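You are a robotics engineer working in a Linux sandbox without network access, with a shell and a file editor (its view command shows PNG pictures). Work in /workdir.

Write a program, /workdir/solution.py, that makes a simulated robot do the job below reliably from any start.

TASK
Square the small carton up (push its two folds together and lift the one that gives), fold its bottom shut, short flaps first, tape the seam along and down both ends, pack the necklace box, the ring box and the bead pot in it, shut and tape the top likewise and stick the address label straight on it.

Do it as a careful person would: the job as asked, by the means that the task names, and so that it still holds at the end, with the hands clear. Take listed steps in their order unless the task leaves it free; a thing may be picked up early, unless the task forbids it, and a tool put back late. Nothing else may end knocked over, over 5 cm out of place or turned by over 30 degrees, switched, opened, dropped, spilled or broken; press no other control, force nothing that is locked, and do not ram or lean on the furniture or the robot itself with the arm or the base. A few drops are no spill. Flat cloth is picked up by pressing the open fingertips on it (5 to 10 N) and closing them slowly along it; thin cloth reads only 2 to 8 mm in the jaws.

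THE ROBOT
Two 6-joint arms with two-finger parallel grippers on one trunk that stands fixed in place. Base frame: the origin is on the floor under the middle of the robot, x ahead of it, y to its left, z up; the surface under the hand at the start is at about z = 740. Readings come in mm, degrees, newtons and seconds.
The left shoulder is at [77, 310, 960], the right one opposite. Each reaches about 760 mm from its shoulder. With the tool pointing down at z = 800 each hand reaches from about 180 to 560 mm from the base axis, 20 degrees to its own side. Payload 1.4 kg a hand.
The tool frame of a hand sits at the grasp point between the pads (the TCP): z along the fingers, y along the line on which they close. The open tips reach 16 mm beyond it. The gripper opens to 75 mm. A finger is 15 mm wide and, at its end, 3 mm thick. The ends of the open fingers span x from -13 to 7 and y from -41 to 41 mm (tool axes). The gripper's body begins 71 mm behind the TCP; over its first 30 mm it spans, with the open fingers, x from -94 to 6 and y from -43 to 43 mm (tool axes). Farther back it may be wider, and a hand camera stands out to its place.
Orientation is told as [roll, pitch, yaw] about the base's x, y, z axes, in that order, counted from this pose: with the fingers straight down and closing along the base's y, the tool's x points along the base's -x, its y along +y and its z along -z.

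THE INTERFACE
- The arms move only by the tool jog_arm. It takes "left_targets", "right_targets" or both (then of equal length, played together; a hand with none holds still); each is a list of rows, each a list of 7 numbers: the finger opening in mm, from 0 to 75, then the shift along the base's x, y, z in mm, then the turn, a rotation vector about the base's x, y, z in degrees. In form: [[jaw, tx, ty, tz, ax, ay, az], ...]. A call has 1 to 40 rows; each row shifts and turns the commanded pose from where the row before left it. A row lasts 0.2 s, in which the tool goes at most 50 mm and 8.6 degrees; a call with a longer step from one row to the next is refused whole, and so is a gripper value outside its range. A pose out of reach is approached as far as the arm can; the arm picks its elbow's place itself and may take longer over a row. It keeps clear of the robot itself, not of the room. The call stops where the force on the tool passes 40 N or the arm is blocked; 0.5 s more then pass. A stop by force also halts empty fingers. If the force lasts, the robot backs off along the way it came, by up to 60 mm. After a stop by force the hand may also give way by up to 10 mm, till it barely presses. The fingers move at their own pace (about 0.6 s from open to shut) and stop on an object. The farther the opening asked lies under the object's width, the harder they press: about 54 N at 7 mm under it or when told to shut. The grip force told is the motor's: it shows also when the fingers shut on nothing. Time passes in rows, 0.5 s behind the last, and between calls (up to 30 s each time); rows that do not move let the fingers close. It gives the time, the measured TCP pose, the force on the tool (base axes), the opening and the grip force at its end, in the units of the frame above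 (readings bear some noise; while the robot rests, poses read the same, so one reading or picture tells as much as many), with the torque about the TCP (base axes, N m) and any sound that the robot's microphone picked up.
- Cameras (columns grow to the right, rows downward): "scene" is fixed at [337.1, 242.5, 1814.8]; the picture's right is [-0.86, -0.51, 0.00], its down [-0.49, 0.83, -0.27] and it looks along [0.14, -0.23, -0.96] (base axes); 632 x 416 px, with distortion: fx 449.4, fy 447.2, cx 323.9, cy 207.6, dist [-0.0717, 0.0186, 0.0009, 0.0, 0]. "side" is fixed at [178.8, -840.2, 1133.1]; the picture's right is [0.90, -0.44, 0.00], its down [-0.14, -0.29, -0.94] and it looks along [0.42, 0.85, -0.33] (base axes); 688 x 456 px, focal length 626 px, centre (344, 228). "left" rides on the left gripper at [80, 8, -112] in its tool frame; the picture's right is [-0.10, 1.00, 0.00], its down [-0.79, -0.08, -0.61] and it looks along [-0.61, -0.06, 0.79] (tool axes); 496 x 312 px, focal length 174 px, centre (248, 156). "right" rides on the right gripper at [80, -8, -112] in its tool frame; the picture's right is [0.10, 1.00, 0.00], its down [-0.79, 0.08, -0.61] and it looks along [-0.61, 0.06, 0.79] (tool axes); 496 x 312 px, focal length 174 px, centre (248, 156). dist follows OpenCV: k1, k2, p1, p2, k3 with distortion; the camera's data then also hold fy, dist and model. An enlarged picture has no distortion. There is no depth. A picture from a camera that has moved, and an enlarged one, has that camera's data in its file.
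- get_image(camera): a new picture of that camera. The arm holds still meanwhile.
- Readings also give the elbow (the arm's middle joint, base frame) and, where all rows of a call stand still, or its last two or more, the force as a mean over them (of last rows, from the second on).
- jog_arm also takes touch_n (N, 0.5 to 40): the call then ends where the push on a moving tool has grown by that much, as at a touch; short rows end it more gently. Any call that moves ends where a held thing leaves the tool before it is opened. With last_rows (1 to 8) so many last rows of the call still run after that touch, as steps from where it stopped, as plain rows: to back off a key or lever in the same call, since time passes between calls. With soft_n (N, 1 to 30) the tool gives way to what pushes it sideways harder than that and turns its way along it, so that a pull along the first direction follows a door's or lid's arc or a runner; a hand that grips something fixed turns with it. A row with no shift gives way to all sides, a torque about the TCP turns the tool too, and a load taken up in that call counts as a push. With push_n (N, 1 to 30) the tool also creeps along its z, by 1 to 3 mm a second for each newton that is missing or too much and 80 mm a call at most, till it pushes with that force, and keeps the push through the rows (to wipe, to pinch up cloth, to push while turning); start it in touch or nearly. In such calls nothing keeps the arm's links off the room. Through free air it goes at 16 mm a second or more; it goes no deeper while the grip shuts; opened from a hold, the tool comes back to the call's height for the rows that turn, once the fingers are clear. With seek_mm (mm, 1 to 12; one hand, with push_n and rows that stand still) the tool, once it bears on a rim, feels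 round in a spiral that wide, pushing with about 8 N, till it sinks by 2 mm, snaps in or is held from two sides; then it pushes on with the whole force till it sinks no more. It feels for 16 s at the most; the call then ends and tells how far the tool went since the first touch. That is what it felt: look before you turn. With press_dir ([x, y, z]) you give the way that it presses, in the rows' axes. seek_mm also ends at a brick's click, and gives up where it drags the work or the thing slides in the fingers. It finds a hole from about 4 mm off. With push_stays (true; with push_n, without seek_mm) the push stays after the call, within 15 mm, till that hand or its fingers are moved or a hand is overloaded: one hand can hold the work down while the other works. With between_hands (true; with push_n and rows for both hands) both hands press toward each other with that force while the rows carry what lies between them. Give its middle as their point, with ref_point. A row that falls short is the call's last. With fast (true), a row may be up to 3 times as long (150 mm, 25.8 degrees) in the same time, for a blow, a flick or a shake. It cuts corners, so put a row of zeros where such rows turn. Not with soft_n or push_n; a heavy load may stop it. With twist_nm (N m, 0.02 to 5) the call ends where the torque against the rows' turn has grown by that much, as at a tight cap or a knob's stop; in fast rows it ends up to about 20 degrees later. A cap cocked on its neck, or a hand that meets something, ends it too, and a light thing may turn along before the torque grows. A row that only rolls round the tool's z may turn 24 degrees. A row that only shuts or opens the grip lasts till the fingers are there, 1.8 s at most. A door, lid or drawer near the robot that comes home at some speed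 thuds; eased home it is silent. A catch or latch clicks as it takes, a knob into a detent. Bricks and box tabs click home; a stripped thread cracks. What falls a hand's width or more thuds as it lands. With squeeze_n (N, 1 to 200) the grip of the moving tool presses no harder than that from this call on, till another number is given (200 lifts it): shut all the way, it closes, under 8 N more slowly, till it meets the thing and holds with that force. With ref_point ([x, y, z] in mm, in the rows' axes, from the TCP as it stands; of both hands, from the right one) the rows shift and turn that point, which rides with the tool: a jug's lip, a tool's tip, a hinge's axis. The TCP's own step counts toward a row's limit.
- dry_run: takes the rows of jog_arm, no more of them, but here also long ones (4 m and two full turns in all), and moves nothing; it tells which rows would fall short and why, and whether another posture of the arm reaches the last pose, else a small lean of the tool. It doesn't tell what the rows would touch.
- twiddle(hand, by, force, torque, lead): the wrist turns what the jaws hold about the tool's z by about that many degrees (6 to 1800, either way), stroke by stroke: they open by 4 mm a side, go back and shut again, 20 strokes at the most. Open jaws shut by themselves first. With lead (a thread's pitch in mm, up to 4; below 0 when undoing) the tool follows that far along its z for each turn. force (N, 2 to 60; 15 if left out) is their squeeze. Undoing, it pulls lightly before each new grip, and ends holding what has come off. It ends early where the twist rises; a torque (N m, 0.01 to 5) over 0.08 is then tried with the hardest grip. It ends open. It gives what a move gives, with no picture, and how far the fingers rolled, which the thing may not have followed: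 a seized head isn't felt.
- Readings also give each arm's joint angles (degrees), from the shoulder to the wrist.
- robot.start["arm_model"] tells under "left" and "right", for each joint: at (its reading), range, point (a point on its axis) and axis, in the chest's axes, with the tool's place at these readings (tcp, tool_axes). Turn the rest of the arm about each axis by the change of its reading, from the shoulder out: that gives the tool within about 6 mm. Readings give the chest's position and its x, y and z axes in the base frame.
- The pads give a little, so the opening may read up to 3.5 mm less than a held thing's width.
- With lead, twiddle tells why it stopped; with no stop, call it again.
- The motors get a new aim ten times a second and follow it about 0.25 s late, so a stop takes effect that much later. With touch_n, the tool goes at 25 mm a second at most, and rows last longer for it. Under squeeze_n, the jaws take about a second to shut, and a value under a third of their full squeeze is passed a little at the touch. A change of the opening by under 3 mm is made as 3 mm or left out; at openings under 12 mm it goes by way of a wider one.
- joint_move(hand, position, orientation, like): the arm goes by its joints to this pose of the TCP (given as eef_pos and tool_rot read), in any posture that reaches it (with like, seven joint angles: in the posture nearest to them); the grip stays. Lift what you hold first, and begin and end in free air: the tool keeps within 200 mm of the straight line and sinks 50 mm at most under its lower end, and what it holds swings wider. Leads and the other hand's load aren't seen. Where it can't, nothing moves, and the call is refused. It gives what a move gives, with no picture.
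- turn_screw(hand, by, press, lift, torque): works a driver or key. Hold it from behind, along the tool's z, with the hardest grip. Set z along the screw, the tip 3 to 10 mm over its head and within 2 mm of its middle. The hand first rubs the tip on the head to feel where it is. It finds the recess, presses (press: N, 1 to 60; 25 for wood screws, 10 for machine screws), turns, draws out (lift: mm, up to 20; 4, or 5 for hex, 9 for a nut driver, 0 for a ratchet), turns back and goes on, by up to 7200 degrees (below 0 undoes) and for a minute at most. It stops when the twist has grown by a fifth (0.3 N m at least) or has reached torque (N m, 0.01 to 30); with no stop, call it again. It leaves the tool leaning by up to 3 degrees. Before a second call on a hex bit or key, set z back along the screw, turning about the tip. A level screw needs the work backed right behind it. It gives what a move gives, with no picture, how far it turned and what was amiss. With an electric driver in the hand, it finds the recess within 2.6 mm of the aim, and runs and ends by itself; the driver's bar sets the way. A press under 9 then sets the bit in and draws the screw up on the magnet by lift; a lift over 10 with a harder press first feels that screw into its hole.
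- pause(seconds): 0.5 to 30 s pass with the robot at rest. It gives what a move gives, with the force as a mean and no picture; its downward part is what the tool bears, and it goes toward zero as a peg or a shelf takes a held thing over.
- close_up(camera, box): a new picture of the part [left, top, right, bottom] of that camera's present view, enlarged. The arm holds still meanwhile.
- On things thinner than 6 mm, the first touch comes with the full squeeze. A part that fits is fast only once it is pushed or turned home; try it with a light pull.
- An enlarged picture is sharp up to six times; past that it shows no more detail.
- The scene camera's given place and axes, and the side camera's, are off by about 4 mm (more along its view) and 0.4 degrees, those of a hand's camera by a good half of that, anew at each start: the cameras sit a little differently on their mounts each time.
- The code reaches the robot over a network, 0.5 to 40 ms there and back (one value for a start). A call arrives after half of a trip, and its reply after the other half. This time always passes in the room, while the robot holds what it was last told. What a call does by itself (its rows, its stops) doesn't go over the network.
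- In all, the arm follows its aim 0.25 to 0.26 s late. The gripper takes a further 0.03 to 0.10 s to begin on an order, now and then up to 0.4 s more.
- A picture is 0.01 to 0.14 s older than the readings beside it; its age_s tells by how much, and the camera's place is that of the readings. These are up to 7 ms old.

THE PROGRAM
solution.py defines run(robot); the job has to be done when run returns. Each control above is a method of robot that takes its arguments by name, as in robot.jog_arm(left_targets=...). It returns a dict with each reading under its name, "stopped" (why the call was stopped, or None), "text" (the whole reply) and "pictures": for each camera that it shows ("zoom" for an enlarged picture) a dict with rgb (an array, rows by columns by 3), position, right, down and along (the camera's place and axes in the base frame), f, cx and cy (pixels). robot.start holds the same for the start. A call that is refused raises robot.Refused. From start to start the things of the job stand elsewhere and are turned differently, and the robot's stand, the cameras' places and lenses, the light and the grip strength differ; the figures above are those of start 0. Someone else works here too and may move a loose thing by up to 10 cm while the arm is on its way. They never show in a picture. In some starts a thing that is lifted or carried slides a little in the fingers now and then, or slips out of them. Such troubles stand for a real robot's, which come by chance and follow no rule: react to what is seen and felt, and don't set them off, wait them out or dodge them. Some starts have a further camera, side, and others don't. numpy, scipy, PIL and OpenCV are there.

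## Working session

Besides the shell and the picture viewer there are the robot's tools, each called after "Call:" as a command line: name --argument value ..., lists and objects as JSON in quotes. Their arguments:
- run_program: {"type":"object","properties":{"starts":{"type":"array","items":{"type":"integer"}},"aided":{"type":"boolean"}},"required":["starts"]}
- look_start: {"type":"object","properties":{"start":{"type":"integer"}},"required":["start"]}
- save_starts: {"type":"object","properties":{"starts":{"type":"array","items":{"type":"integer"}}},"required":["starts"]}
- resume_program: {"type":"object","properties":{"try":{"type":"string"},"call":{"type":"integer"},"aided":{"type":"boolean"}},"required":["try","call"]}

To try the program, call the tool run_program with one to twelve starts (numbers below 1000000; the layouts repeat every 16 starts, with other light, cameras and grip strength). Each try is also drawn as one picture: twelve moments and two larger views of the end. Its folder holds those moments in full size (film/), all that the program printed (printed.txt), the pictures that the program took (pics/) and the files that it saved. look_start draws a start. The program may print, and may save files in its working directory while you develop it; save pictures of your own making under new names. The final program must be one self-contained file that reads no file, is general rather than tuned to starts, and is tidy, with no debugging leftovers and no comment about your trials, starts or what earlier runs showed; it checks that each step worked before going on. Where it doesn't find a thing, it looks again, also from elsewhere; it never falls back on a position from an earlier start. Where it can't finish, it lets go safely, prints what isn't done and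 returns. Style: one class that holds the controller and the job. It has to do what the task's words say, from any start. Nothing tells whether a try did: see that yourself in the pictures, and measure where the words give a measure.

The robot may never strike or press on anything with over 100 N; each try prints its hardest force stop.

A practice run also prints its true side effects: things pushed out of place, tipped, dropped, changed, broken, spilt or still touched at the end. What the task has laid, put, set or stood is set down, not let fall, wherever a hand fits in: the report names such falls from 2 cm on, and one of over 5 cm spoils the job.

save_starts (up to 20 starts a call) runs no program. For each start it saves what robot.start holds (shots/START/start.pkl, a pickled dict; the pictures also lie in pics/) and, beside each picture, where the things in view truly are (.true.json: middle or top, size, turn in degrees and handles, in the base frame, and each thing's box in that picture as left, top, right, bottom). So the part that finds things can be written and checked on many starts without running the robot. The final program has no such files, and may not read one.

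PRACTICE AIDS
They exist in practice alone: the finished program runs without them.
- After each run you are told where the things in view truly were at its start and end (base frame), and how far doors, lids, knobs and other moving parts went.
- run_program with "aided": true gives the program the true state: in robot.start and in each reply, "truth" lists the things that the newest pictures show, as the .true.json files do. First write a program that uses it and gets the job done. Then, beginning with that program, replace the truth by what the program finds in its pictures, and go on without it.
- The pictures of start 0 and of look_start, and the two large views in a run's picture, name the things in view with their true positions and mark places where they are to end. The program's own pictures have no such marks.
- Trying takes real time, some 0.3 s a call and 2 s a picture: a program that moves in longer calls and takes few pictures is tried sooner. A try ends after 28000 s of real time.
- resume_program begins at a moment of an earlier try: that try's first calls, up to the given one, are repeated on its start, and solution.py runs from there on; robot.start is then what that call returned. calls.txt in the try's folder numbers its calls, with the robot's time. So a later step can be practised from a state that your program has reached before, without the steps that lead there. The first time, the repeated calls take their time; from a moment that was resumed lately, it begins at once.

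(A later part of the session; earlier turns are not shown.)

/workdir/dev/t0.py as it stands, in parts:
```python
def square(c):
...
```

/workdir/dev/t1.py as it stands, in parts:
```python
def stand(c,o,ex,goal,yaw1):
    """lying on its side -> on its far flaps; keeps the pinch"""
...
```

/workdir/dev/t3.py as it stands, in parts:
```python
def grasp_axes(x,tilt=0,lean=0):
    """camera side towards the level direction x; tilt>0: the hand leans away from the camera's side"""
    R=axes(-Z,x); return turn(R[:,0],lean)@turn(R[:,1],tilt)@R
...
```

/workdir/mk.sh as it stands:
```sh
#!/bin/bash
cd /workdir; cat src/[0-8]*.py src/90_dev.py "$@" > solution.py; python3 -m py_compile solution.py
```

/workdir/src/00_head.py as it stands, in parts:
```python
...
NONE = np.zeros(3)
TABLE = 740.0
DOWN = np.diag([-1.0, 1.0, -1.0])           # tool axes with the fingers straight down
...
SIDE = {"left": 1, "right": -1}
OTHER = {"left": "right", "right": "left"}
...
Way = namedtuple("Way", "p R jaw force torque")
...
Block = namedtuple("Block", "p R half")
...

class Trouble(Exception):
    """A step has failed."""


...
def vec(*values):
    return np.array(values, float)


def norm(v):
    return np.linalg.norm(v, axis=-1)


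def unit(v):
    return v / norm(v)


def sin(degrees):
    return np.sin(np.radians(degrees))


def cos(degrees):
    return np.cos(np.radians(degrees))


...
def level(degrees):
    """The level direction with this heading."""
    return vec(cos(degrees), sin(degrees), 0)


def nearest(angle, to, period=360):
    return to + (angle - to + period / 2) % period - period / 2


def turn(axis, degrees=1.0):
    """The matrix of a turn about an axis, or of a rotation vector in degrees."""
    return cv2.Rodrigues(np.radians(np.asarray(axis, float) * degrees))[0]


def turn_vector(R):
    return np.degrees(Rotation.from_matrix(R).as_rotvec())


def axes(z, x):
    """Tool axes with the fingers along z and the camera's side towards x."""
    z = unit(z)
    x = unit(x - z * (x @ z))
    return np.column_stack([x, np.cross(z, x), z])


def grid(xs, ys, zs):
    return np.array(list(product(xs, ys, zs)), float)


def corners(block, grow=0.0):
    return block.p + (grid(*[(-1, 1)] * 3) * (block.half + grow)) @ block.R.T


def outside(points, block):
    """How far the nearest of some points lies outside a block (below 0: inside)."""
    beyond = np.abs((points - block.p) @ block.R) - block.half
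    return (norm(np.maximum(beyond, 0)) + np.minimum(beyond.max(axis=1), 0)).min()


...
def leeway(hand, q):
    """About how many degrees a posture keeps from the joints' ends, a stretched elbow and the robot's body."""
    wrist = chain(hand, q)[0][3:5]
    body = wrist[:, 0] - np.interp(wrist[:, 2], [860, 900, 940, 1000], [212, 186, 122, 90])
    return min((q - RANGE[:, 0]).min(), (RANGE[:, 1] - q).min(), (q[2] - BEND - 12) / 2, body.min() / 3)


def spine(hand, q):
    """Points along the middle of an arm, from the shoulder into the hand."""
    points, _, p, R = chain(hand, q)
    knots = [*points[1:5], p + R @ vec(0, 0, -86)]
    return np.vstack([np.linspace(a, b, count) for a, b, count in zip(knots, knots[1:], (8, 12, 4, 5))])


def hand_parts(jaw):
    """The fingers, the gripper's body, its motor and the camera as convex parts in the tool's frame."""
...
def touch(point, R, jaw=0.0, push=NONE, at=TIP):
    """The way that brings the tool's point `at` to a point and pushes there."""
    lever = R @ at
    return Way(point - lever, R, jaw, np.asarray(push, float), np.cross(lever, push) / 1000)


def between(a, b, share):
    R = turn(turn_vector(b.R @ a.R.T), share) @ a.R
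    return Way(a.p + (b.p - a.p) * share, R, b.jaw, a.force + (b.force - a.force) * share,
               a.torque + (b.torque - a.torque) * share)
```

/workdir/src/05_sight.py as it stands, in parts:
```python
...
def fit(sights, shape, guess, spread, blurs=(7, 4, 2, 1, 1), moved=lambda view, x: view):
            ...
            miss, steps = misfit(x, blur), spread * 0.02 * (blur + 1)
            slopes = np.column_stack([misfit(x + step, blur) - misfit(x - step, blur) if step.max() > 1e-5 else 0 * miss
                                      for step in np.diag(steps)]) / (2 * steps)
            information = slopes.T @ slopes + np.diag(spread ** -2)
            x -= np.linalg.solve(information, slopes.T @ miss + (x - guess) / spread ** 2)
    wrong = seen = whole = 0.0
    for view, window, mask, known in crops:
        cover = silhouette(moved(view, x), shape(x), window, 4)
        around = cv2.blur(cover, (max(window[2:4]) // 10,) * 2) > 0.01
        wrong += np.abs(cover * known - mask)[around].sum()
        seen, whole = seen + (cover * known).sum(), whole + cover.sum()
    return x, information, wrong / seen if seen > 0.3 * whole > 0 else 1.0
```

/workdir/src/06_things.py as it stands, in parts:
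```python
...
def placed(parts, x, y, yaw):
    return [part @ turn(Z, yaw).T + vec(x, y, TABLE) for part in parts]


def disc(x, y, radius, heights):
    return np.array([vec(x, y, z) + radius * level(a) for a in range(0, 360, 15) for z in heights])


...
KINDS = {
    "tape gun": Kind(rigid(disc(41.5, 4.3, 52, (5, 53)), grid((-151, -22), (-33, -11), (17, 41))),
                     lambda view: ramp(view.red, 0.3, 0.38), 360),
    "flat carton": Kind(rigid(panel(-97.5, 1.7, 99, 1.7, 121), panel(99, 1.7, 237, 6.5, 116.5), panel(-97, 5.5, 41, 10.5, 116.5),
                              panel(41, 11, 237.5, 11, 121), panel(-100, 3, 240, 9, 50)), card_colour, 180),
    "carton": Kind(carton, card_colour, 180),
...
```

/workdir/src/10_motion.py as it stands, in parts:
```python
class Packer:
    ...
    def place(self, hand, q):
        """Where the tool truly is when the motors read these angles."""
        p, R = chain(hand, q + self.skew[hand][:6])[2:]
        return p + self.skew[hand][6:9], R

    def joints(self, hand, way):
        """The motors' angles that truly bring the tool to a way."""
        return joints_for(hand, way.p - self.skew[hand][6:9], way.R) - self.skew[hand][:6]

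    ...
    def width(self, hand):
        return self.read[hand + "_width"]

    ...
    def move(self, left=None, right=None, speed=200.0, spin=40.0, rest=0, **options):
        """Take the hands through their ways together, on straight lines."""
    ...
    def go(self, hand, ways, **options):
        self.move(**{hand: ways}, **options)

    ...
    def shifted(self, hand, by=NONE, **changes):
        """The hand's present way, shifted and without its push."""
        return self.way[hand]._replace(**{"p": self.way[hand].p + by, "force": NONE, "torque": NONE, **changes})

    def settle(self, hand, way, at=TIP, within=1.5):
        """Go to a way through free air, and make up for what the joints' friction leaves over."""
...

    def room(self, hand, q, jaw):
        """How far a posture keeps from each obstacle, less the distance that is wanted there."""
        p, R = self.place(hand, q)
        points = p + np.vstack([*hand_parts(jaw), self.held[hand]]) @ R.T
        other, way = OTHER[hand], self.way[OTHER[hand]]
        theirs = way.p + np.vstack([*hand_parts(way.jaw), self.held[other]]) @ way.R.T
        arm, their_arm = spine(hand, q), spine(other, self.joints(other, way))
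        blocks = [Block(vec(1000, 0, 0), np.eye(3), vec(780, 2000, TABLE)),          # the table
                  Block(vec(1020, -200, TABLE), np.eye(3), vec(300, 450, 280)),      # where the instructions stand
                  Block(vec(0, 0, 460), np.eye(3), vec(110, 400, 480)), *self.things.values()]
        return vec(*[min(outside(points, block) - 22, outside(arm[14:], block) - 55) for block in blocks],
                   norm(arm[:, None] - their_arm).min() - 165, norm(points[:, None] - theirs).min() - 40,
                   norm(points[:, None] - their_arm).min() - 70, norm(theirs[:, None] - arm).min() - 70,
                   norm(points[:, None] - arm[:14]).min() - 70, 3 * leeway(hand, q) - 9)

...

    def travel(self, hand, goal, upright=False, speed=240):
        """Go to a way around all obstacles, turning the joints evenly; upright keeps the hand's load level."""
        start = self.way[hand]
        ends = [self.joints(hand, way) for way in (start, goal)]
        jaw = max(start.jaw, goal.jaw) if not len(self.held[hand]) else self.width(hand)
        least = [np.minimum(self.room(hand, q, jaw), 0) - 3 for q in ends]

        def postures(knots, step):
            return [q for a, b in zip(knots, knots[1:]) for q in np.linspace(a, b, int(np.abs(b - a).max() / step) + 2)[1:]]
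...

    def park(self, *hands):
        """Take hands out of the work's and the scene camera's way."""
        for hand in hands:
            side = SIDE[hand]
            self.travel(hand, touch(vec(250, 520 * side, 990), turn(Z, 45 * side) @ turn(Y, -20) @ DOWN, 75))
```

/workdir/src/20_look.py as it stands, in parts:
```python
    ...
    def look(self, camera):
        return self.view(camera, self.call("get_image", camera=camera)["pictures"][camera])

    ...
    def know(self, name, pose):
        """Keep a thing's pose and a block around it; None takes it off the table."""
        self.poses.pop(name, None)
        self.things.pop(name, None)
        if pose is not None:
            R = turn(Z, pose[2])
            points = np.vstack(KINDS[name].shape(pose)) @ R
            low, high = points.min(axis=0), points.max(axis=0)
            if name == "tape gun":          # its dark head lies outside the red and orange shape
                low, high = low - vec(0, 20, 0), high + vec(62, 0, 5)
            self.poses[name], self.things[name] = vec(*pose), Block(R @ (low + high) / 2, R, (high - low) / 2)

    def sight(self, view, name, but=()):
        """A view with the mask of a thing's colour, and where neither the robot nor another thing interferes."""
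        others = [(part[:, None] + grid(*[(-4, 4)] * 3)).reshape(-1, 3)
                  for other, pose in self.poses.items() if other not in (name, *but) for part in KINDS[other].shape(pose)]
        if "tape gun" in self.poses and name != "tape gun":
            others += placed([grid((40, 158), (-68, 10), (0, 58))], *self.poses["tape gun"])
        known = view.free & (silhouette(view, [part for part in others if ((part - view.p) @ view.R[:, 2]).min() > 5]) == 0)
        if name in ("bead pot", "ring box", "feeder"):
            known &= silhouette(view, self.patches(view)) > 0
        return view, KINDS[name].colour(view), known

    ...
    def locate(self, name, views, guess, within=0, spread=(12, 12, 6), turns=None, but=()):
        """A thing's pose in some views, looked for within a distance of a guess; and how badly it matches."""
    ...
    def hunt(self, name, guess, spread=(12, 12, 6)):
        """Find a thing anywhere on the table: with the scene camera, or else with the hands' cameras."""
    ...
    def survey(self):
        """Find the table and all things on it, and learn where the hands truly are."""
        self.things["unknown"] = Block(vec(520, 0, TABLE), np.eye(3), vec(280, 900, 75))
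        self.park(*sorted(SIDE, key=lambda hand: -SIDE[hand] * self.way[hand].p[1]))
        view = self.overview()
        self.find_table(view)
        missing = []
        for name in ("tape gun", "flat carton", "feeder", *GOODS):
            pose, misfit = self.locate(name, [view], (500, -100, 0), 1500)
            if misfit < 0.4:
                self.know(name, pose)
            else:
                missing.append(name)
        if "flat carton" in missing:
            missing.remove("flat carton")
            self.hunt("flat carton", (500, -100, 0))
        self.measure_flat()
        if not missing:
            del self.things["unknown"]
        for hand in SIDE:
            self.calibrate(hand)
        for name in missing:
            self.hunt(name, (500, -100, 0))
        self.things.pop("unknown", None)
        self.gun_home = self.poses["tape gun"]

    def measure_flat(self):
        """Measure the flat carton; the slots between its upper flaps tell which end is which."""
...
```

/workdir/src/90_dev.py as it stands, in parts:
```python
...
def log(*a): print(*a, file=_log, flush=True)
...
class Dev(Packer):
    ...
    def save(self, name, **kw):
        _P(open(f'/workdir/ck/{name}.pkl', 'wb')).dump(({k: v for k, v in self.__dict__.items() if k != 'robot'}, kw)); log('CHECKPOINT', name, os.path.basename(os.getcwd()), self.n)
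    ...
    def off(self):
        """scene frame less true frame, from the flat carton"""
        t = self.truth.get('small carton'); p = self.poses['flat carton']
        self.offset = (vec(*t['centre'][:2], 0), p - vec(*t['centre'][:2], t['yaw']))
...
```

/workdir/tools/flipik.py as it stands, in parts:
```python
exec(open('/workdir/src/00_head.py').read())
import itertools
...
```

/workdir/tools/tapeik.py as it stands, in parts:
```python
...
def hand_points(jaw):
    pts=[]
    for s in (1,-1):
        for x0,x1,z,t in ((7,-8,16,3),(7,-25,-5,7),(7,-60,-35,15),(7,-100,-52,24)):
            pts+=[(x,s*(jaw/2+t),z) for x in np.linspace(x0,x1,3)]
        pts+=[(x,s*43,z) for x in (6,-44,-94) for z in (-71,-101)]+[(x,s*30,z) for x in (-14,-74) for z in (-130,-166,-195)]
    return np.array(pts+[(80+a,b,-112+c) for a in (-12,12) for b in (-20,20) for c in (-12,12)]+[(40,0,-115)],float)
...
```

Call:
run_program --starts '[27,24]' --aided true

```text
start 27: the program crashed; ended at 93 s after 42 calls; force stops 1, the hardest at 40 N; side effects: none; picture: runs/073_start27/film.png
truly, at the start (base frame, mm): small carton middle [419.0, -272.0, 742.0], turned -63.0 degrees; necklace box middle [412.0, 84.0, 753.0], turned 177.0 degrees; small carton inside top [379.0, -292.0, 813.0], turned -63.0 degrees; ring box middle [364.0, -50.0, 758.0], turned 149.0 degrees; bead pot middle [404.0, 209.0, 767.0], turned 14.0 degrees; address label middle [556.0, 36.0, 815.0], turned -127.0 degrees; small carton left bottom flap middle [332.0, -282.0, 748.0], turned to 0.0 degrees (shut 90.0, open 0.0); small carton front bottom flap middle [342.0, -310.0, 742.0], turned to 0.0 degrees (shut 90.0, open 0.0); small carton left wall middle [405.0, -245.0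, 748.0], turned to 2.0 degrees (shut 90.0, open 0.0); small carton back bottom flap middle [405.0, -435.0, 751.0], turned to 0.0 degrees (shut 90.0, open 0.0); small carton left top flap middle [479.0, -208.0, 748.0], turned to 0.0 degrees (shut 90.0, open 0.0); small carton back wall middle [482.0, -396.0, 751.0], turned to 178.0 degrees (shut 90.0, open 0.0); small carton front top flap middle [496.0, -233.0, 742.0], turned to 0.0 degrees (shut 90.0, open 0.0); small carton right bottom flap middle [422.0, -460.0, 744.0], turned to -0.0 degrees (shut 90.0, open 0.0); small carton back top flap middle [559.0, -358.0, 751.0], turned to 0.0 degrees (shut 90.0, open 0.0); red tape gun middle [498.0, -563.0, 769.0], turned 5.0 degrees
truly, at the end (base frame, mm): small carton middle [420.0, -273.0, 742.0], turned -63.0 degrees; necklace box middle [412.0, 84.0, 753.0], turned 177.0 degrees; small carton inside top [380.0, -293.0, 813.0], turned -63.0 degrees; ring box middle [364.0, -50.0, 758.0], turned 149.0 degrees; bead pot middle [404.0, 209.0, 767.0], turned 14.0 degrees; address label middle [556.0, 36.0, 815.0], turned -127.0 degrees; small carton left wall middle [406.0, -246.0, 748.0], turned to 2.0 degrees (shut 90.0, open 0.0); small carton left bottom flap middle [333.0, -283.0, 748.0], turned to 0.0 degrees (shut 90.0, open 0.0); small carton left top flap middle [480.0, -209.0, 748.0], turned to 0.0 degrees (shut 90.0, open 0.0); small carton front bottom flap middle [343.0, -312.0, 742.0], turned to 0.0 degrees (shut 90.0, open 0.0); small carton front top flap middle [497.0, -234.0, 742.0], turned to 0.0 degrees (shut 90.0, open 0.0); small carton back wall middle [483.0, -398.0, 751.0], turned to 178.0 degrees (shut 90.0, open 0.0); small carton back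 bottom flap middle [406.0, -437.0, 751.0], turned to 0.0 degrees (shut 90.0, open 0.0); small carton back top flap middle [560.0, -359.0, 751.0], turned to 0.0 degrees (shut 90.0, open 0.0); label feeder middle [587.0, 13.0, 777.0], turned -127.0 degrees; small carton right bottom flap middle [423.0, -462.0, 744.0], turned to -0.0 degrees (shut 90.0, open 0.0)
truly, parts that move: small carton left bottom flap turns from 90 (shut) to 0 (open) degrees: 0 at the start, 0 to 0 on the way, 0 at the end; small carton front bottom flap turns from 90 (shut) to 0 (open) degrees: 0 at the start, 0 to 0 on the way, 0 at the end; small carton left wall turns from 90 (shut) to 0 (open) degrees: 2 at the start, 2 to 2 on the way, 2 at the end; small carton back bottom flap turns from 90 (shut) to 0 (open) degrees: 0 at the start, 0 to 0 on the way, 0 at the end; small carton left top flap turns from 90 (shut) to 0 (open) degrees: 0 at the start, 0 to 0 on the way, 0 at the end; small carton back wall turns from 90 (shut) to 0 (open) degrees: 178 at the start, 178 to 178 on the way, 178 at the end; small carton front top flap turns from 90 (shut) to 0 (open) degrees: 0 at the start, 0 to 0 on the way, 0 at the end; small carton right bottom flap turns from 90 (shut) to 0 (open) degrees: -0 at the start, -0 to -0 on the way, -0 at the end
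Traceback (most recent call last):
  File "solution.py", line 832, in run
    c.travel(hand,touch(P+Z*60,R)); c.go(hand,touch(P+Z*20,R),speed=100); c.go(hand,touch(P+Z*10,R,0,-4*Z),speed=25,rest=2); p,Rr=c.pose(hand)
                                    ~~~~^^^^^^^^^^^^^^^^^^^^^^^^^^^^^^^^
  File "solution.py", line 431, in go
    self.move(**{hand: ways}, **options)
    ~~~~~~~~~^^^^^^^^^^^^^^^^^^^^^^^^^^^
  File "solution.py", line 783, in move
    return super().move(left, right, **kw)
           ~~~~~~~~~~~~^^^^^^^^^^^^^^^^^^^
  File "solution.py", line 428, in move
    self.play({hand: line[first:first + 41] for hand, line in stations.items()}, options)
    ~~~~~~~~~^^^^^^^^^^^^^^^^^^^^^^^^^^^^^^^^^^^^^^^^^^^^^^^^^^^^^^^^^^^^^^^^^^^^^^^^^^^^
  File "solution.py", line 454, in play
    raise Trouble(f"an arm was stopped ({reply['stopped'] or 'out of reach'})")
<run_path>.Trouble: an arm was stopped (stopped in row 3 (left hand): the force on the tool passed its limit at 40 N (the readings are from after the stop); the commanded pose is now the measured one)

start 24: the program ran to its end; ended at 169 s after 71 calls; force stops 0; side effects: none; picture: runs/073_start24/film.png
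truly, at the start (base frame, mm): small carton middle [475.0, -180.0, 742.0], turned -90.0 degrees; necklace box middle [443.0, 192.0, 753.0], turned -17.0 degrees; small carton inside top [430.0, -180.0, 813.0], turned -90.0 degrees; ring box middle [603.0, -40.0, 758.0], turned 40.0 degrees; bead pot middle [419.0, 3.0, 767.0], turned -1.0 degrees; address label middle [588.0, 80.0, 815.0], turned -90.0 degrees; small carton front bottom flap middle [389.0, -180.0, 742.0], turned to 0.0 degrees (shut 90.0, open 0.0); small carton left bottom flap middle [393.0, -150.0, 748.0], turned to 0.0 degrees (shut 90.0, open 0.0); small carton back bottom flap middle [389.0, -320.0, 751.0], turned to 0.0 degrees (shut 90.0, open 0.0); small carton right bottom flap middle [392.0, -350.0, 744.0], turned to -0.0 degrees (shut 90.0, open 0.0); small carton left wall middle [475.0, -150.0, 748.0], turned to 2.0 degrees (shut 90.0, open 0.0); small carton back wall middle [475.0, -320.0, 751.0], turned to 178.0 degrees (shut 90.0, open 0.0); small carton right wall middle [475.0, -350.0, 744.0], turned to 2.0 degrees (shut 90.0, open 0.0); small carton left top flap middle [557.0, -150.0, 748.0], turned to 0.0 degrees (shut 90.0, open 0.0); small carton front top flap middle [561.0, -180.0, 742.0], turned to 0.0 degrees (shut 90.0, open 0.0); small carton back top flap middle [561.0, -320.0, 751.0], turned to 0.0 degrees (shut 90.0, open 0.0)
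truly, at the end (base frame, mm): small carton middle [496.0, -165.0, 742.0], turned -102.0 degrees; necklace box middle [443.0, 192.0, 753.0], turned -17.0 degrees; small carton inside top [452.0, -155.0, 813.0], turned -102.0 degrees; ring box middle [603.0, -40.0, 758.0], turned 40.0 degrees; bead pot middle [419.0, 3.0, 767.0], turned -1.0 degrees; address label middle [588.0, 80.0, 815.0], turned -90.0 degrees; small carton right bottom flap middle [379.0, -313.0, 744.0], turned to 0.0 degrees (shut 90.0, open 0.0); red tape gun middle [498.0, -563.0, 769.0], turned 5.0 degrees; small carton back bottom flap middle [382.0, -283.0, 751.0], turned to 0.0 degrees (shut 90.0, open 0.0); small carton right wall middle [460.0, -331.0, 744.0], turned to 2.0 degrees (shut 90.0, open 0.0); small carton back wall middle [466.0, -301.0, 751.0], turned to 178.0 degrees (shut 90.0, open 0.0); small carton right top flap middle [540.0, -348.0, 744.0], turned to 0.0 degrees (shut 90.0, open 0.0); small carton back top flap middle [550.0, -320.0, 751.0], turned to 0.0 degrees (shut 90.0, open 0.0)
truly, parts that move: small carton front bottom flap turns from 90 (shut) to 0 (open) degrees: 0 at the start, 0 to 0 on the way, 0 at the end; small carton left bottom flap turns from 90 (shut) to 0 (open) degrees: 0 at the start, 0 to 0 on the way, 0 at the end; small carton back bottom flap turns from 90 (shut) to 0 (open) degrees: 0 at the start, 0 to 0 on the way, 0 at the end; small carton right bottom flap turns from 90 (shut) to 0 (open) degrees: -0 at the start, -0 to -0 on the way, 0 at the end; small carton left wall turns from 90 (shut) to 0 (open) degrees: 2 at the start, 2 to 2 on the way, 2 at the end; small carton back wall turns from 90 (shut) to 0 (open) degrees: 178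 at the start, 178 to 178 on the way, 178 at the end; small carton right wall turns from 90 (shut) to 0 (open) degrees: 2 at the start, 2 to 2 on the way, 2 at the end; small carton left top flap turns from 90 (shut) to 0 (open) degrees: 0 at the start, 0 to 0 on the way, 0 at the end
```

```bash
cd /workdir; cut -c1-250 runs/073_start*/log.txt
```

```text
[8.4 3.5 0.1] {'left': array([-0.4, -0. ,  0.2,  2.7, -0.6, -1.1, 15.5,  6.4, -2.7,  3.4,  0.7, -1.5]), 'right': array([ 0.1, -0.3,  0.1,  2.7,  0.7, -1.2, 17.8,  4.6,  1.1, -0.6,  0.1,  2.8])}
tape gun [-2.7  4.  -0.3]
necklace box [-0.9  0.6  0.3]
ring box [-0.9  1.  -0.6]
bead pot [-1.6 -1.1  0. ]
CHECKPOINT cal24 073_start24 36
left [-4.9  3.8  9.8] lowest 746.8 raw tip [-12.5 -13.2  17.1]
left [-0.3  0.6 19.9] lowest 753.7 raw tip [-11.5 -13.5  33. ]
left [-4.5  3.4  8.8] lowest 745.9 raw tip [-12.8 -10.8  16.9]
right [-3.5 -1.1 14.4] lowest 752.7 raw tip [-9.7 -4.9 12.6]
right [ 5.2 -2.  16.7] lowest 751.1 raw tip [-4.9 -7.1 21.2]
right [-2.5 -0.6 14.7] lowest 751.6 raw tip [-10.4  -7.3  12.1]
   IK#63 left [549.  -41.  848.5] [32.5 72.6 21.3 59.4 85.8 40.5] -2.2
   IK#63 left [ 519.1 -121.2  821.5] [40.1 80.  13.6 59.3 85.5 44.7] -6.1
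   IK#65 left [ 519.1 -121.2  773.5] [40.1 85.1 13.6 54.2 85.5 44.7] -6.1
   IK#66 left [ 519.1 -121.2  761.5] [40.1 86.4 13.6 52.9 85.5 44.7] -6.1
#66 on l tip=[ 509.2 -116.9  749. ] err=[-14.    9.5   2. ] dr=1.4 F=[ 1.5 -1.6 -7.2] want=[ 0.  0. -6.] w=0.0
#66 on r tip=[ 441.5 -368.4  756.1] err=[-2.4 -1.8  7.1] dr=0.5 F=[  0.8   0.2 -11. ] want=[ 0.  0. -6.] w=0.0
   IK#67 left [ 525.4 -115.8  761.5] [39.3 86.4 13.6 52.9 85.2 43.9] -6.1
   IK#67 left [ 531.6 -110.6  761.5] [38.5 86.4 13.6 53.  84.9 43.2] -6.1
   IK#67 left [ 537.7 -105.5  761.5] [37.8 86.4 13.6 53.1 84.6 42.5] -6.1
   IK#67 left [ 543.6 -100.5  761.5] [37.  86.4 13.6 53.1 84.3 41.8] -6.1
#67 slid l tip=[526.5 -98.4 748.5] err=[-21.3   7.5   1.5] dr=1.4 F=[ 4.1  0.8 -5. ] want=[ 0.8  1.6 -6. ] w=0.0
#67 slid r tip=[ 436.5 -344.8  756.2] err=[ 16.4 -20.5   7.2] dr=4.9 F=[ 0.7  3.6 -9. ] want=[ 0.8  1.6 -6. ] w=0.0
   IK#68 left [ 543.6 -100.5  761.5] [37.  86.4 13.6 53.1 84.3 41.8] -6.1
   IK#68 left [ 543.6 -100.5  821.5] [37.  80.1 13.6 59.5 84.3 41.8] -6.1
   IK#69 left [555.  -39.7 858.6] [31.8 72.9 19.  59.8 84.1 39.1] -3.4
   IK#69 left [577.4  10.9 898.7] [26.5 65.6 24.4 60.2 84.  36.3] -0.7
goal [ 498.4 -146.5 -101.9] got [ 504.4 -161.  -102.2]
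[ 6.4  0.3 -0.5] {'left': array([ 0.4, -0.2,  0.5, -3.9,  0.2,  4.5, -8.2,  5.9, -0.7,  0.7, -1.1,  0.3]), 'right': array([ 0.2, -0. ,  0.5,  2.4,  2.1,  0.4, 18.8,  5.2,  0.7, -1.1,  0.7, -0.6])}
tape gun [-3.7  5.6  1. ]
necklace box [  -2.2   -1.3 -179.9]
ring box [  -1.3   -0.4 -178.3]
bead pot [ -4.1  -0.8 -18.3]
CHECKPOINT cal27 073_start27 36
   IK#37 left [487.4 -83.  863.4] [40.1 68.1 26.2 65.7 96.7 43.9] 0.2
   IK#37 left [ 440.8 -144.7  838.7] [47.6 74.3 19.7 66.  97.4 47.9] -3.0
   IK#37 left [ 388.7 -205.1  814.5] [55.1 80.5 13.2 66.4 98.1 51.9] -6.3
   IK#38 left [ 388.7 -205.1  774.5] [55.1 84.8 13.2 62.  98.1 51.9] -6.3
   IK#39 left [ 388.7 -205.1  764.5] [55.1 85.9 13.2 60.9 98.1 51.9] -6.3
left [-5.2  6.9 11.4] lowest 748.4 raw tip [-2.6 19.1  7.8]
   IK#40 left [ 388.7 -205.1  814.5] [55.1 80.5 13.2 66.4 98.1 51.9] -6.3
   IK#41 left [ 389.2 -207.3  809.3] [55.3 78.  19.9 59.  98.1 47.5] -2.9
   IK#41 left [ 393.5 -214.7  805.8] [55.5 75.6 26.6 51.7 98.  43.2] 0.4
   !#42 stopped in row 3 (left hand): the force on the tool passed its limit at 40 N (the readings are from after the stop); the commanded pose is now the measured one
```

```bash
cd /workdir; python3 - <<'E'
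s=open('/workdir/src/10_motion.py').read()
a=s.index("    def room("); b=s.index("    def travel(")
s=s[:a]+'''    def hand_points(self, hand, p, R, jaw):
        return p + np.vstack([*hand_parts(jaw), self.held[hand]]) @ R.T

    def room(self, hand, q, jaw):
        """How far a posture keeps from each obstacle, less the distance that is wanted there."""
        other, way = OTHER[hand], self.way[OTHER[hand]]
        points, theirs = self.hand_points(hand, *self.place(hand, q), jaw), self.hand_points(other, *way[:3])
        arm, their_arm = spine(hand, q), spine(other, self.joints(other, way))
        return vec(*[min(outside(points, block) - 22, outside(arm[14:], block) - 55)
                     for block in sum(self.things.values(), ROOM)],
                   norm(arm[:, None] - their_arm).min() - 165, norm(points[:, None] - theirs).min() - 40,
                   norm(points[:, None] - their_arm).min() - 70, norm(theirs[:, None] - arm).min() - 70,
                   norm(points[:, None] - arm[:14]).min() - 70, 3 * leeway(hand, q) - 9)

    def fits(self, hand, way):
        return self.room(hand, self.joints(hand, way), way.jaw).min() > 0

    def gap(self, points, names):
        """How far some points keep from the named things."""
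        return min([outside(points, block) for name in names for block in self.things.get(name, ())] + [100])

    def ease(self, hand, ways, names=()):
        """The least leeway of the arm, or the least gap between the hand and the named things, in some ways."""
        return min(min(leeway(hand, self.joints(hand, way)), self.gap(self.hand_points(hand, *way[:3]), names)) for way in ways)

    def reaching(self, hand, points, R):
        """Tool axes that are tilted outwards just enough to reach all of some points with the fingertips."""
        across = np.cross(unit((points[0] - vec(60, 300 * SIDE[hand], 0)) * vec(1, 1, 0)), Z)
        tilted = [turn(across, tilt) @ R for tilt in range(0, 46, 3)]
        return max(tilted, key=lambda R: min(self.ease(hand, [touch(point, R) for point in points]), 7))

'''+s[b:]
s=s.replace('''    def park(self''','''    def approach(self, left, right):
        """Bring both hands to their ways, one after the other."""
        goals = {"left": left, "right": right}
        first = max(SIDE, key=lambda hand: self.room(hand, self.joints(hand, goals[hand]), goals[hand].jaw)[-6:-2].min())
        if self.room(first, self.joints(first, goals[first]), goals[first].jaw)[-6:-2].min() < -20:
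            self.park(OTHER[first])
        for hand in (first, OTHER[first]):
            self.travel(hand, goals[hand])

    def park(self''')
s=s.replace('''            self.travel(hand, touch(vec(250, 520 * side, 990), turn(Z, 45 * side) @ turn(Y, -20) @ DOWN, 75))
''','''            way = touch(vec(230, 540 * side, 990), turn(Z, 50 * side) @ turn(Y, -20) @ DOWN, 75)
            if norm(way.p - self.way[hand].p) > 10:
                self.travel(hand, way)
''')
open('/workdir/src/10_motion.py','w').write(s)
s=open('/workdir/src/00_head.py').read()
s=s.replace('''

class Trouble''','''
# The table, the part of it where the instructions stand, and the robot's stand.
ROOM = [Block(vec(1000, 0, 0), np.eye(3), vec(780, 2000, TABLE)), Block(vec(1020, -200, TABLE), np.eye(3), vec(300, 450, 280)),
        Block(vec(0, 0, 460), np.eye(3), vec(110, 400, 480))]


class Trouble''')
s=s.replace('''def outside(''','''def around(points, yaw):
    """The upright block, turned by yaw, that holds some points."""
    R = turn(Z, yaw)
    low, high = (points @ R).min(axis=0), (points @ R).max(axis=0)
    return Block(R @ (low + high) / 2, R, (high - low) / 2)


def outside(''')
s=s.replace('''def between(''','''def grasp_axes(side, tilt=0.0, lean=0.0):
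    """Tool axes for a grip from above with the camera on a side; a tilt takes the hand away from that side."""
    R = axes(-Z, side)
    return turn(R[:, 0], lean) @ turn(R[:, 1], tilt) @ R


def between(''')
open('/workdir/src/00_head.py','w').write(s)
s=open('/workdir/src/05_sight.py').read()
s=s.replace("around = cv2.blur","close = cv2.blur").replace("[around]","[close]")
open('/workdir/src/05_sight.py','w').write(s)
s=open('/workdir/src/20_look.py').read()
a=s.index("            R = turn(Z, pose[2])"); b=s.index("    def sight(")
s=s[:a]+'''            parts = KINDS[name].shape(pose)
            parts = parts + placed([GUN_HEAD], *pose) if name == "tape gun" else [np.vstack(parts)]
            self.poses[name], self.things[name] = vec(*pose), [around(part, pose[2]) for part in parts]

'''+s[b:]
s=s.replace("placed([grid((40, 158), (-68, 10), (0, 58))], ","placed([GUN_HEAD], ")
s=s.replace('self.things["unknown"] = Block(vec(520, 0, TABLE), np.eye(3), vec(280, 900, 75))','self.things["unknown"] = [Block(vec(520, 0, TABLE), np.eye(3), vec(280, 900, 75))]')
open('/workdir/src/20_look.py','w').write(s)
s=open('/workdir/src/06_things.py').read()
s=s.replace('''GOODS = ''','''GUN_HEAD = grid((70, 156), (-66, 0), (0, 58))       # the gun's dark parts, which its shape leaves out
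GOODS = ''')
open('/workdir/src/06_things.py','w').write(s)
E
cat > src/30_goods.py <<'E'
    # ---------------------------------------------------------------- handling the goods

    def grips(self, hand, name, pose, tilts, depth, offset=0.0):
        """The ways to grip one of the goods, each with how easy it is."""
        size = GOODS[name]
        others = [other for other in self.things if other not in (name, "label")]
        found = []
        for yaw, tilt in product(pose[2] + np.arange(0, 360, KINDS[name].period), tilts):
            way = touch(vec(*pose[:2], TABLE + size[2] - depth) - level(yaw) * offset, grasp_axes(level(yaw), tilt), size[1] + 20)
            ways = [way._replace(p=way.p + Z * height) for height in (0, 30, 70)]
            free = min(self.ease(hand, ways, others), min(self.hand_points(hand, *way[:3])[:, 2]) - TABLE + 2)
            found.append((min(free, 6) + 0.2 * min(self.ease(hand, ways), 20) - 0.03 * abs(tilt), free, way))
        return sorted(found, key=lambda grip: -grip[0])

    def pick(self, hand, name, plan):
        """Grip one of the goods where it is seen, in the way that plan(pose) gives, and lift it a little."""
        size = GOODS[name]
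        for _ in range(6):
            before = self.poses[name]
            way = plan(before)
            self.travel(hand, way._replace(p=way.p + Z * 70, jaw=75))
            pose, misfit = self.locate(name, [self.look(hand)], before, 130)
            if misfit > 0.35:
                self.park(hand)
                self.hunt(name, before)
                continue
            pose[2] = before[2] if name == "bead pot" else nearest(pose[2], before[2], KINDS[name].period)
            self.know(name, pose)
            if norm(pose - before) > 12:
                continue
            way = plan(pose)
            if norm(turn_vector(way.R @ self.way[hand].R.T)) > 20:
                continue
            self.go(hand, way._replace(p=way.p + Z * 50))
            way = way._replace(p=way.p + self.settle(hand, way._replace(p=way.p + Z * 30)))
            self.go(hand, way, speed=80, rest=1)
            self.go(hand, way._replace(jaw=0), rest=5, squeeze_n=15)
            if abs(self.width(hand) - size[1] + 1) < 4:
                p, R = self.pose(hand)
                self.held[hand] = (corners(self.things[name][0]) - p) @ R
                self.know(name, None)
                self.go(hand, self.shifted(hand, Z * 12), speed=60)
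                return pose, Way(p, R, 0, NONE, NONE)
            self.go(hand, way._replace(jaw=75), rest=2)
            self.go(hand, self.shifted(hand, Z * 70))
        raise Trouble(f"the {name} can't be gripped")

    def shift(self, name, spots, ends=lambda pose: True):
        """Carry one of the goods to the first of some spots that suits, with the left hand."""
        size, tilts = GOODS[name], range(-40, 41, 8)
        depth = min(22, size[2] - 7)

        def put(grip, pose, goal):
            T = turn(Z, goal[2] - pose[2])
            return grip._replace(p=vec(*goal[:2], 0) + T @ (grip.p - vec(*pose[:2], 0)), R=T @ grip.R, jaw=size[1] + 16)

        def plan(pose):
            others = [other for other in self.things if other not in (name, "label")]
            for need, (_, free, grip) in product((5, 1), self.grips("left", name, pose, tilts, depth)[:6]):
                for goal in spots(pose) if free >= need else ():
                    way = put(grip, pose, goal)
                    if self.ease("left", [way, way._replace(p=way.p + Z * 70)], others) > need and ends(goal):
                        plan.goal = goal
                        return grip
            raise Trouble(f"there is no way to move the {name}")

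        pose, grip = self.pick("left", name, plan)
        way = put(grip, pose, plan.goal)._replace(jaw=0)
        self.travel("left", way._replace(p=way.p + Z * 14), upright=True)
        self.go("left", way._replace(p=way.p + self.settle("left", way._replace(p=way.p + Z * 8)), force=-Z), speed=30, rest=1)
        self.let_go("left", size[1] + 16)
        self.know(name, plan.goal)
        self.go("left", self.shifted("left", Z * 70))

    def let_go(self, hand, jaw):
        self.go(hand, self.shifted(hand, jaw=jaw), rest=3, squeeze_n=200)
        self.held[hand] = np.zeros((0, 3))

    def vacant(self, name, pose, margin):
        """Whether a thing would stand well on the table and apart from all other things."""
        block = around(np.vstack(KINDS[name].shape(pose)), pose[2])
        points = block.p + grid(np.linspace(-1, 1, 7), (-1, 0, 1), (-1,)) * block.half @ block.R.T + Z * 4
        return (min(map(self.inland, points)) > 12
                and self.gap(points, [other for other in self.things if other != name]) > margin)

    def clear_away(self, zone):
        """Put those of the goods aside that stand within 25 mm of some points on the table."""
        def in_zone(name, pose):
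            return outside(zone, around(np.vstack(KINDS[name].shape(pose)), pose[2])) < 25

        for _ in range(6):
            names = [name for name in GOODS if in_zone(name, self.poses[name])]
            if not names:
                return
            name = max(names, key=lambda name: self.grips("left", name, self.poses[name], range(-40, 41, 8), 19)[0][0])

            def spots(pose):
                goals = [vec(x, y, nearest(yaw, pose[2])) for x, y, yaw in
                         product(range(300, 560, 20), range(100, 460, 20), (pose[2], pose[2] - 45, pose[2] + 45))]
                goals.sort(key=lambda goal: norm((goal - pose) * vec(1, 1, 0.3)) + 0.5 * norm(goal[:2] - (330, 120)))
                return (goal for goal in goals if not in_zone(name, goal) and self.vacant(name, goal, 32))

            self.shift(name, spots)
        raise Trouble("the goods can't be put aside")

E
cat > src/40_square.py <<'E'
    # ---------------------------------------------------------------- squaring the carton up

    @staticmethod
    def flat_points(pose):
        return placed([grid(np.linspace(-102, 242, 13), np.linspace(-122, 122, 9), (8,))], *pose)[0]

    @staticmethod
    def folds(pose):
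        """The ways of squaring up: a stop at the near fold, a push at the far one, and a hold on the upper corner."""
        middle, seam, Q = vec(*pose[:2], TABLE), level(pose[2]), turn(Z, pose[2] + 90)

        def stop(out=0.0, up=1.0, lean=38, push=NONE):
            return touch(middle - seam * (101 + out) + Z * up, Q @ turn(Y, -10) @ turn(X, -lean) @ DOWN, 0, push)

        def press(angle, out=0.0, up=0.0, push=NONE):
            point = middle + seam * (103 + 140 * cos(angle) + out) + Z * (max(140 * sin(angle) - 2, 0) + up)
            return touch(point, Q @ turn(Y, -15) @ turn(X, -5 - 0.05 * angle) @ DOWN, 0, push)

        def corner(angle, along=0.0, down=0.0, off=NONE):
            point = middle + seam * (48 + 140 * cos(angle)) + Z * (8 + 140 * sin(angle)) + off
            return touch(point, Q @ turn(Y, -15) @ turn(X, 35) @ DOWN, 45, -seam * along - Z * down, at=vec(0, 22, 16))

        return stop, press, corner

    def work_place(self):
        """Poses through which the flat carton can slide to a place where both hands can square it up."""
        start, fixed = self.poses["flat carton"], ("feeder", "tape gun")
        goals = list(grid(range(410, 491, 10), range(-210, -69, 10), range(-92, -67, 4)))
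        goals += [start] * bool((np.abs(start - (450, -140, -80)) <= (40, 70, 12)).all())
        goals.sort(key=lambda goal: norm((goal - (445, -150, -80)) * vec(1, 0.6, 2)) + 25 * (goal is not start))
        first = self.gap(self.flat_points(start), fixed)
        for need, goal in product((7, 3), goals):
            stop, press, corner = self.folds(goal)
            if (self.gap(self.flat_points(goal), fixed) < 2 * need
                    or self.ease("left", [stop(15, 0), stop(lean=48), stop(15, 60)], fixed) < need
                    or self.ease("right", [press(0, 15), press(45), press(90), corner(33), corner(135)], fixed) < need):
                continue
            for detour in sorted(grid((-50, 0, 50), (-50, 0, 50), (0,)), key=norm):
                path = [start + (goal - start) * s + detour * sin(180 * s) for s in np.linspace(0, 1, 13)]
                if all(self.gap(self.flat_points(pose), fixed) > min(first - 1, 8) for pose in path):
                    return path
        raise Trouble("there is no room to square the carton up")

    def drag(self, path):
        """Slide the flat carton through some poses, with the fingertips of both hands pressed on it."""
        half = path[len(path) // 2]
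        towards = turn(Z, -half[2]) @ unit(vec(60, 300, 0) - vec(*half[:2], 0) - 70 * level(half[2]))
        lines, tools = {}, {}
        for hand, side in SIDE.items():
            spot = vec(70, 0, 0) + side * 100 * towards
            lines[hand] = [placed([spot + Z * np.interp(spot[0], (-100, 40), (6, 11))], *pose)[0] for pose in path]
            facing = unit(vec(60, 300 * side, 0) - lines[hand][0] * vec(1, 1, 0))
            tools[hand] = self.reaching(hand, [*lines[hand], lines[hand][0] + Z * 60, lines[hand][-1] + Z * 60], grasp_axes(facing, -8))

        def ways(k, up=0.0, press=0.0, pull=0.0):
            return [touch(line[k] + Z * up, tools[hand], 0, unit(line[max(k, 1)] - line[max(k, 1) - 1] + Z * 1e-3) * pull - Z * press)
                    for hand, line in lines.items()]

        self.approach(*ways(0, 60))
        self.move(*ways(0, 12), speed=100)
        self.move(*ways(0, 0, 6), speed=30, rest=1)
        self.move(*zip(*[ways(k, 0, 6, 1.6) for k in range(len(path))]), speed=70, rest=1)
        self.move(*zip(ways(-1, 0, 4), ways(-1, 4), ways(-1, 60)), speed=100)
        self.know("flat carton", path[-1])

    def make_room(self):
        """Put the goods out of the way and slide the flat carton to the place of work."""
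        for _ in range(6):
            path = self.work_place()
            goal = path[-1]
            zone = [self.flat_points(pose) for pose in path[::2]] + placed([grid((-190, -150, -110), range(-80, 81, 20), (8,))], *goal)
            zone += [disc(*TAPING[:2], radius, (TABLE + 8,)) for radius in (60, 100, 140, 175)]
            self.clear_away(np.vstack(zone))
            self.park("left")
            self.measure_flat()
            if norm(self.poses["flat carton"] - path[0]) > 8:
                continue
            if norm((goal - path[0]) * vec(1, 1, 2)) < 14:
                return
            strokes = int(abs(goal[2] - path[0][2]) / 45) + 1
            self.drag(path[:int(np.ceil(12 / strokes)) + 1])
            self.park("left", "right")
            self.measure_flat()
        raise Trouble("the flat carton can't be slid into place")

    def open_up(self):
        """Push the carton's two folds together, lift the one that gives, and bend the walls past square."""
        pose = self.poses["flat carton"]
        seam = level(pose[2])
        stop, press, corner = self.folds(pose)

        def squeeze(angle, force):
            line = unit(press(angle).p - stop().p)
            line = unit(seam * (204 + 140 * cos(angle)) + Z * (140 * sin(angle) - 3))
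            return stop(lean=np.interp(angle, (60, 105), (38, 48)), push=line * force - Z * (6 + 0.1 * force)), press(angle, push=-line * force)

        self.approach(stop(16, 70), press(0, 14, 70))
        self.move(stop(16, 8), press(0, 14, 8), speed=100)
        self.move(stop(16, 0, push=-5 * Z), press(0, 14, push=-2 * Z), speed=25)
        self.move(stop(push=8 * seam - 5 * Z), press(0, push=-8 * seam - Z), speed=30)
        self.move(*squeeze(11, 9), speed=40)
        self.move(*squeeze(11, 26), speed=60, rest=2)
        self.move(*zip(*[squeeze(*step) for step in ((14, 18), (22, 11), (40, 8))]), speed=60, rest=1)
        self.move(*zip(*[squeeze(*step) for step in ((60, 4), (75, 2), (90, 2), (70, 1), (50, 0), (28, 0))]), speed=100)
        self.know("flat carton", None)
        self.know("carton", (*pose, 73.4, 90, 57, 0, 0, 0, 0, 0))

E
cat >> src/06_things.py <<'E'
E
sed -i 's/^GOODS = .*/&\n# Where the carton stands while its flaps are folded and while it is taped: x, y and the yaw of its seam.\nFOLDING, TAPING = vec(465, -175, -54), vec(440, -100, -51)/' src/06_things.py
cat > dev/e34.py <<'E'
def run(robot):
    c=Dev(robot); c.survey(); c.off(); n=os.getcwd().split('start')[-1]; c.save('cal'+n); log(c.poses)
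    c.make_room(); log(c.poses); c.save('room'+n)
E
./mk.sh dev/e34.py
```

```text
(no output)
```

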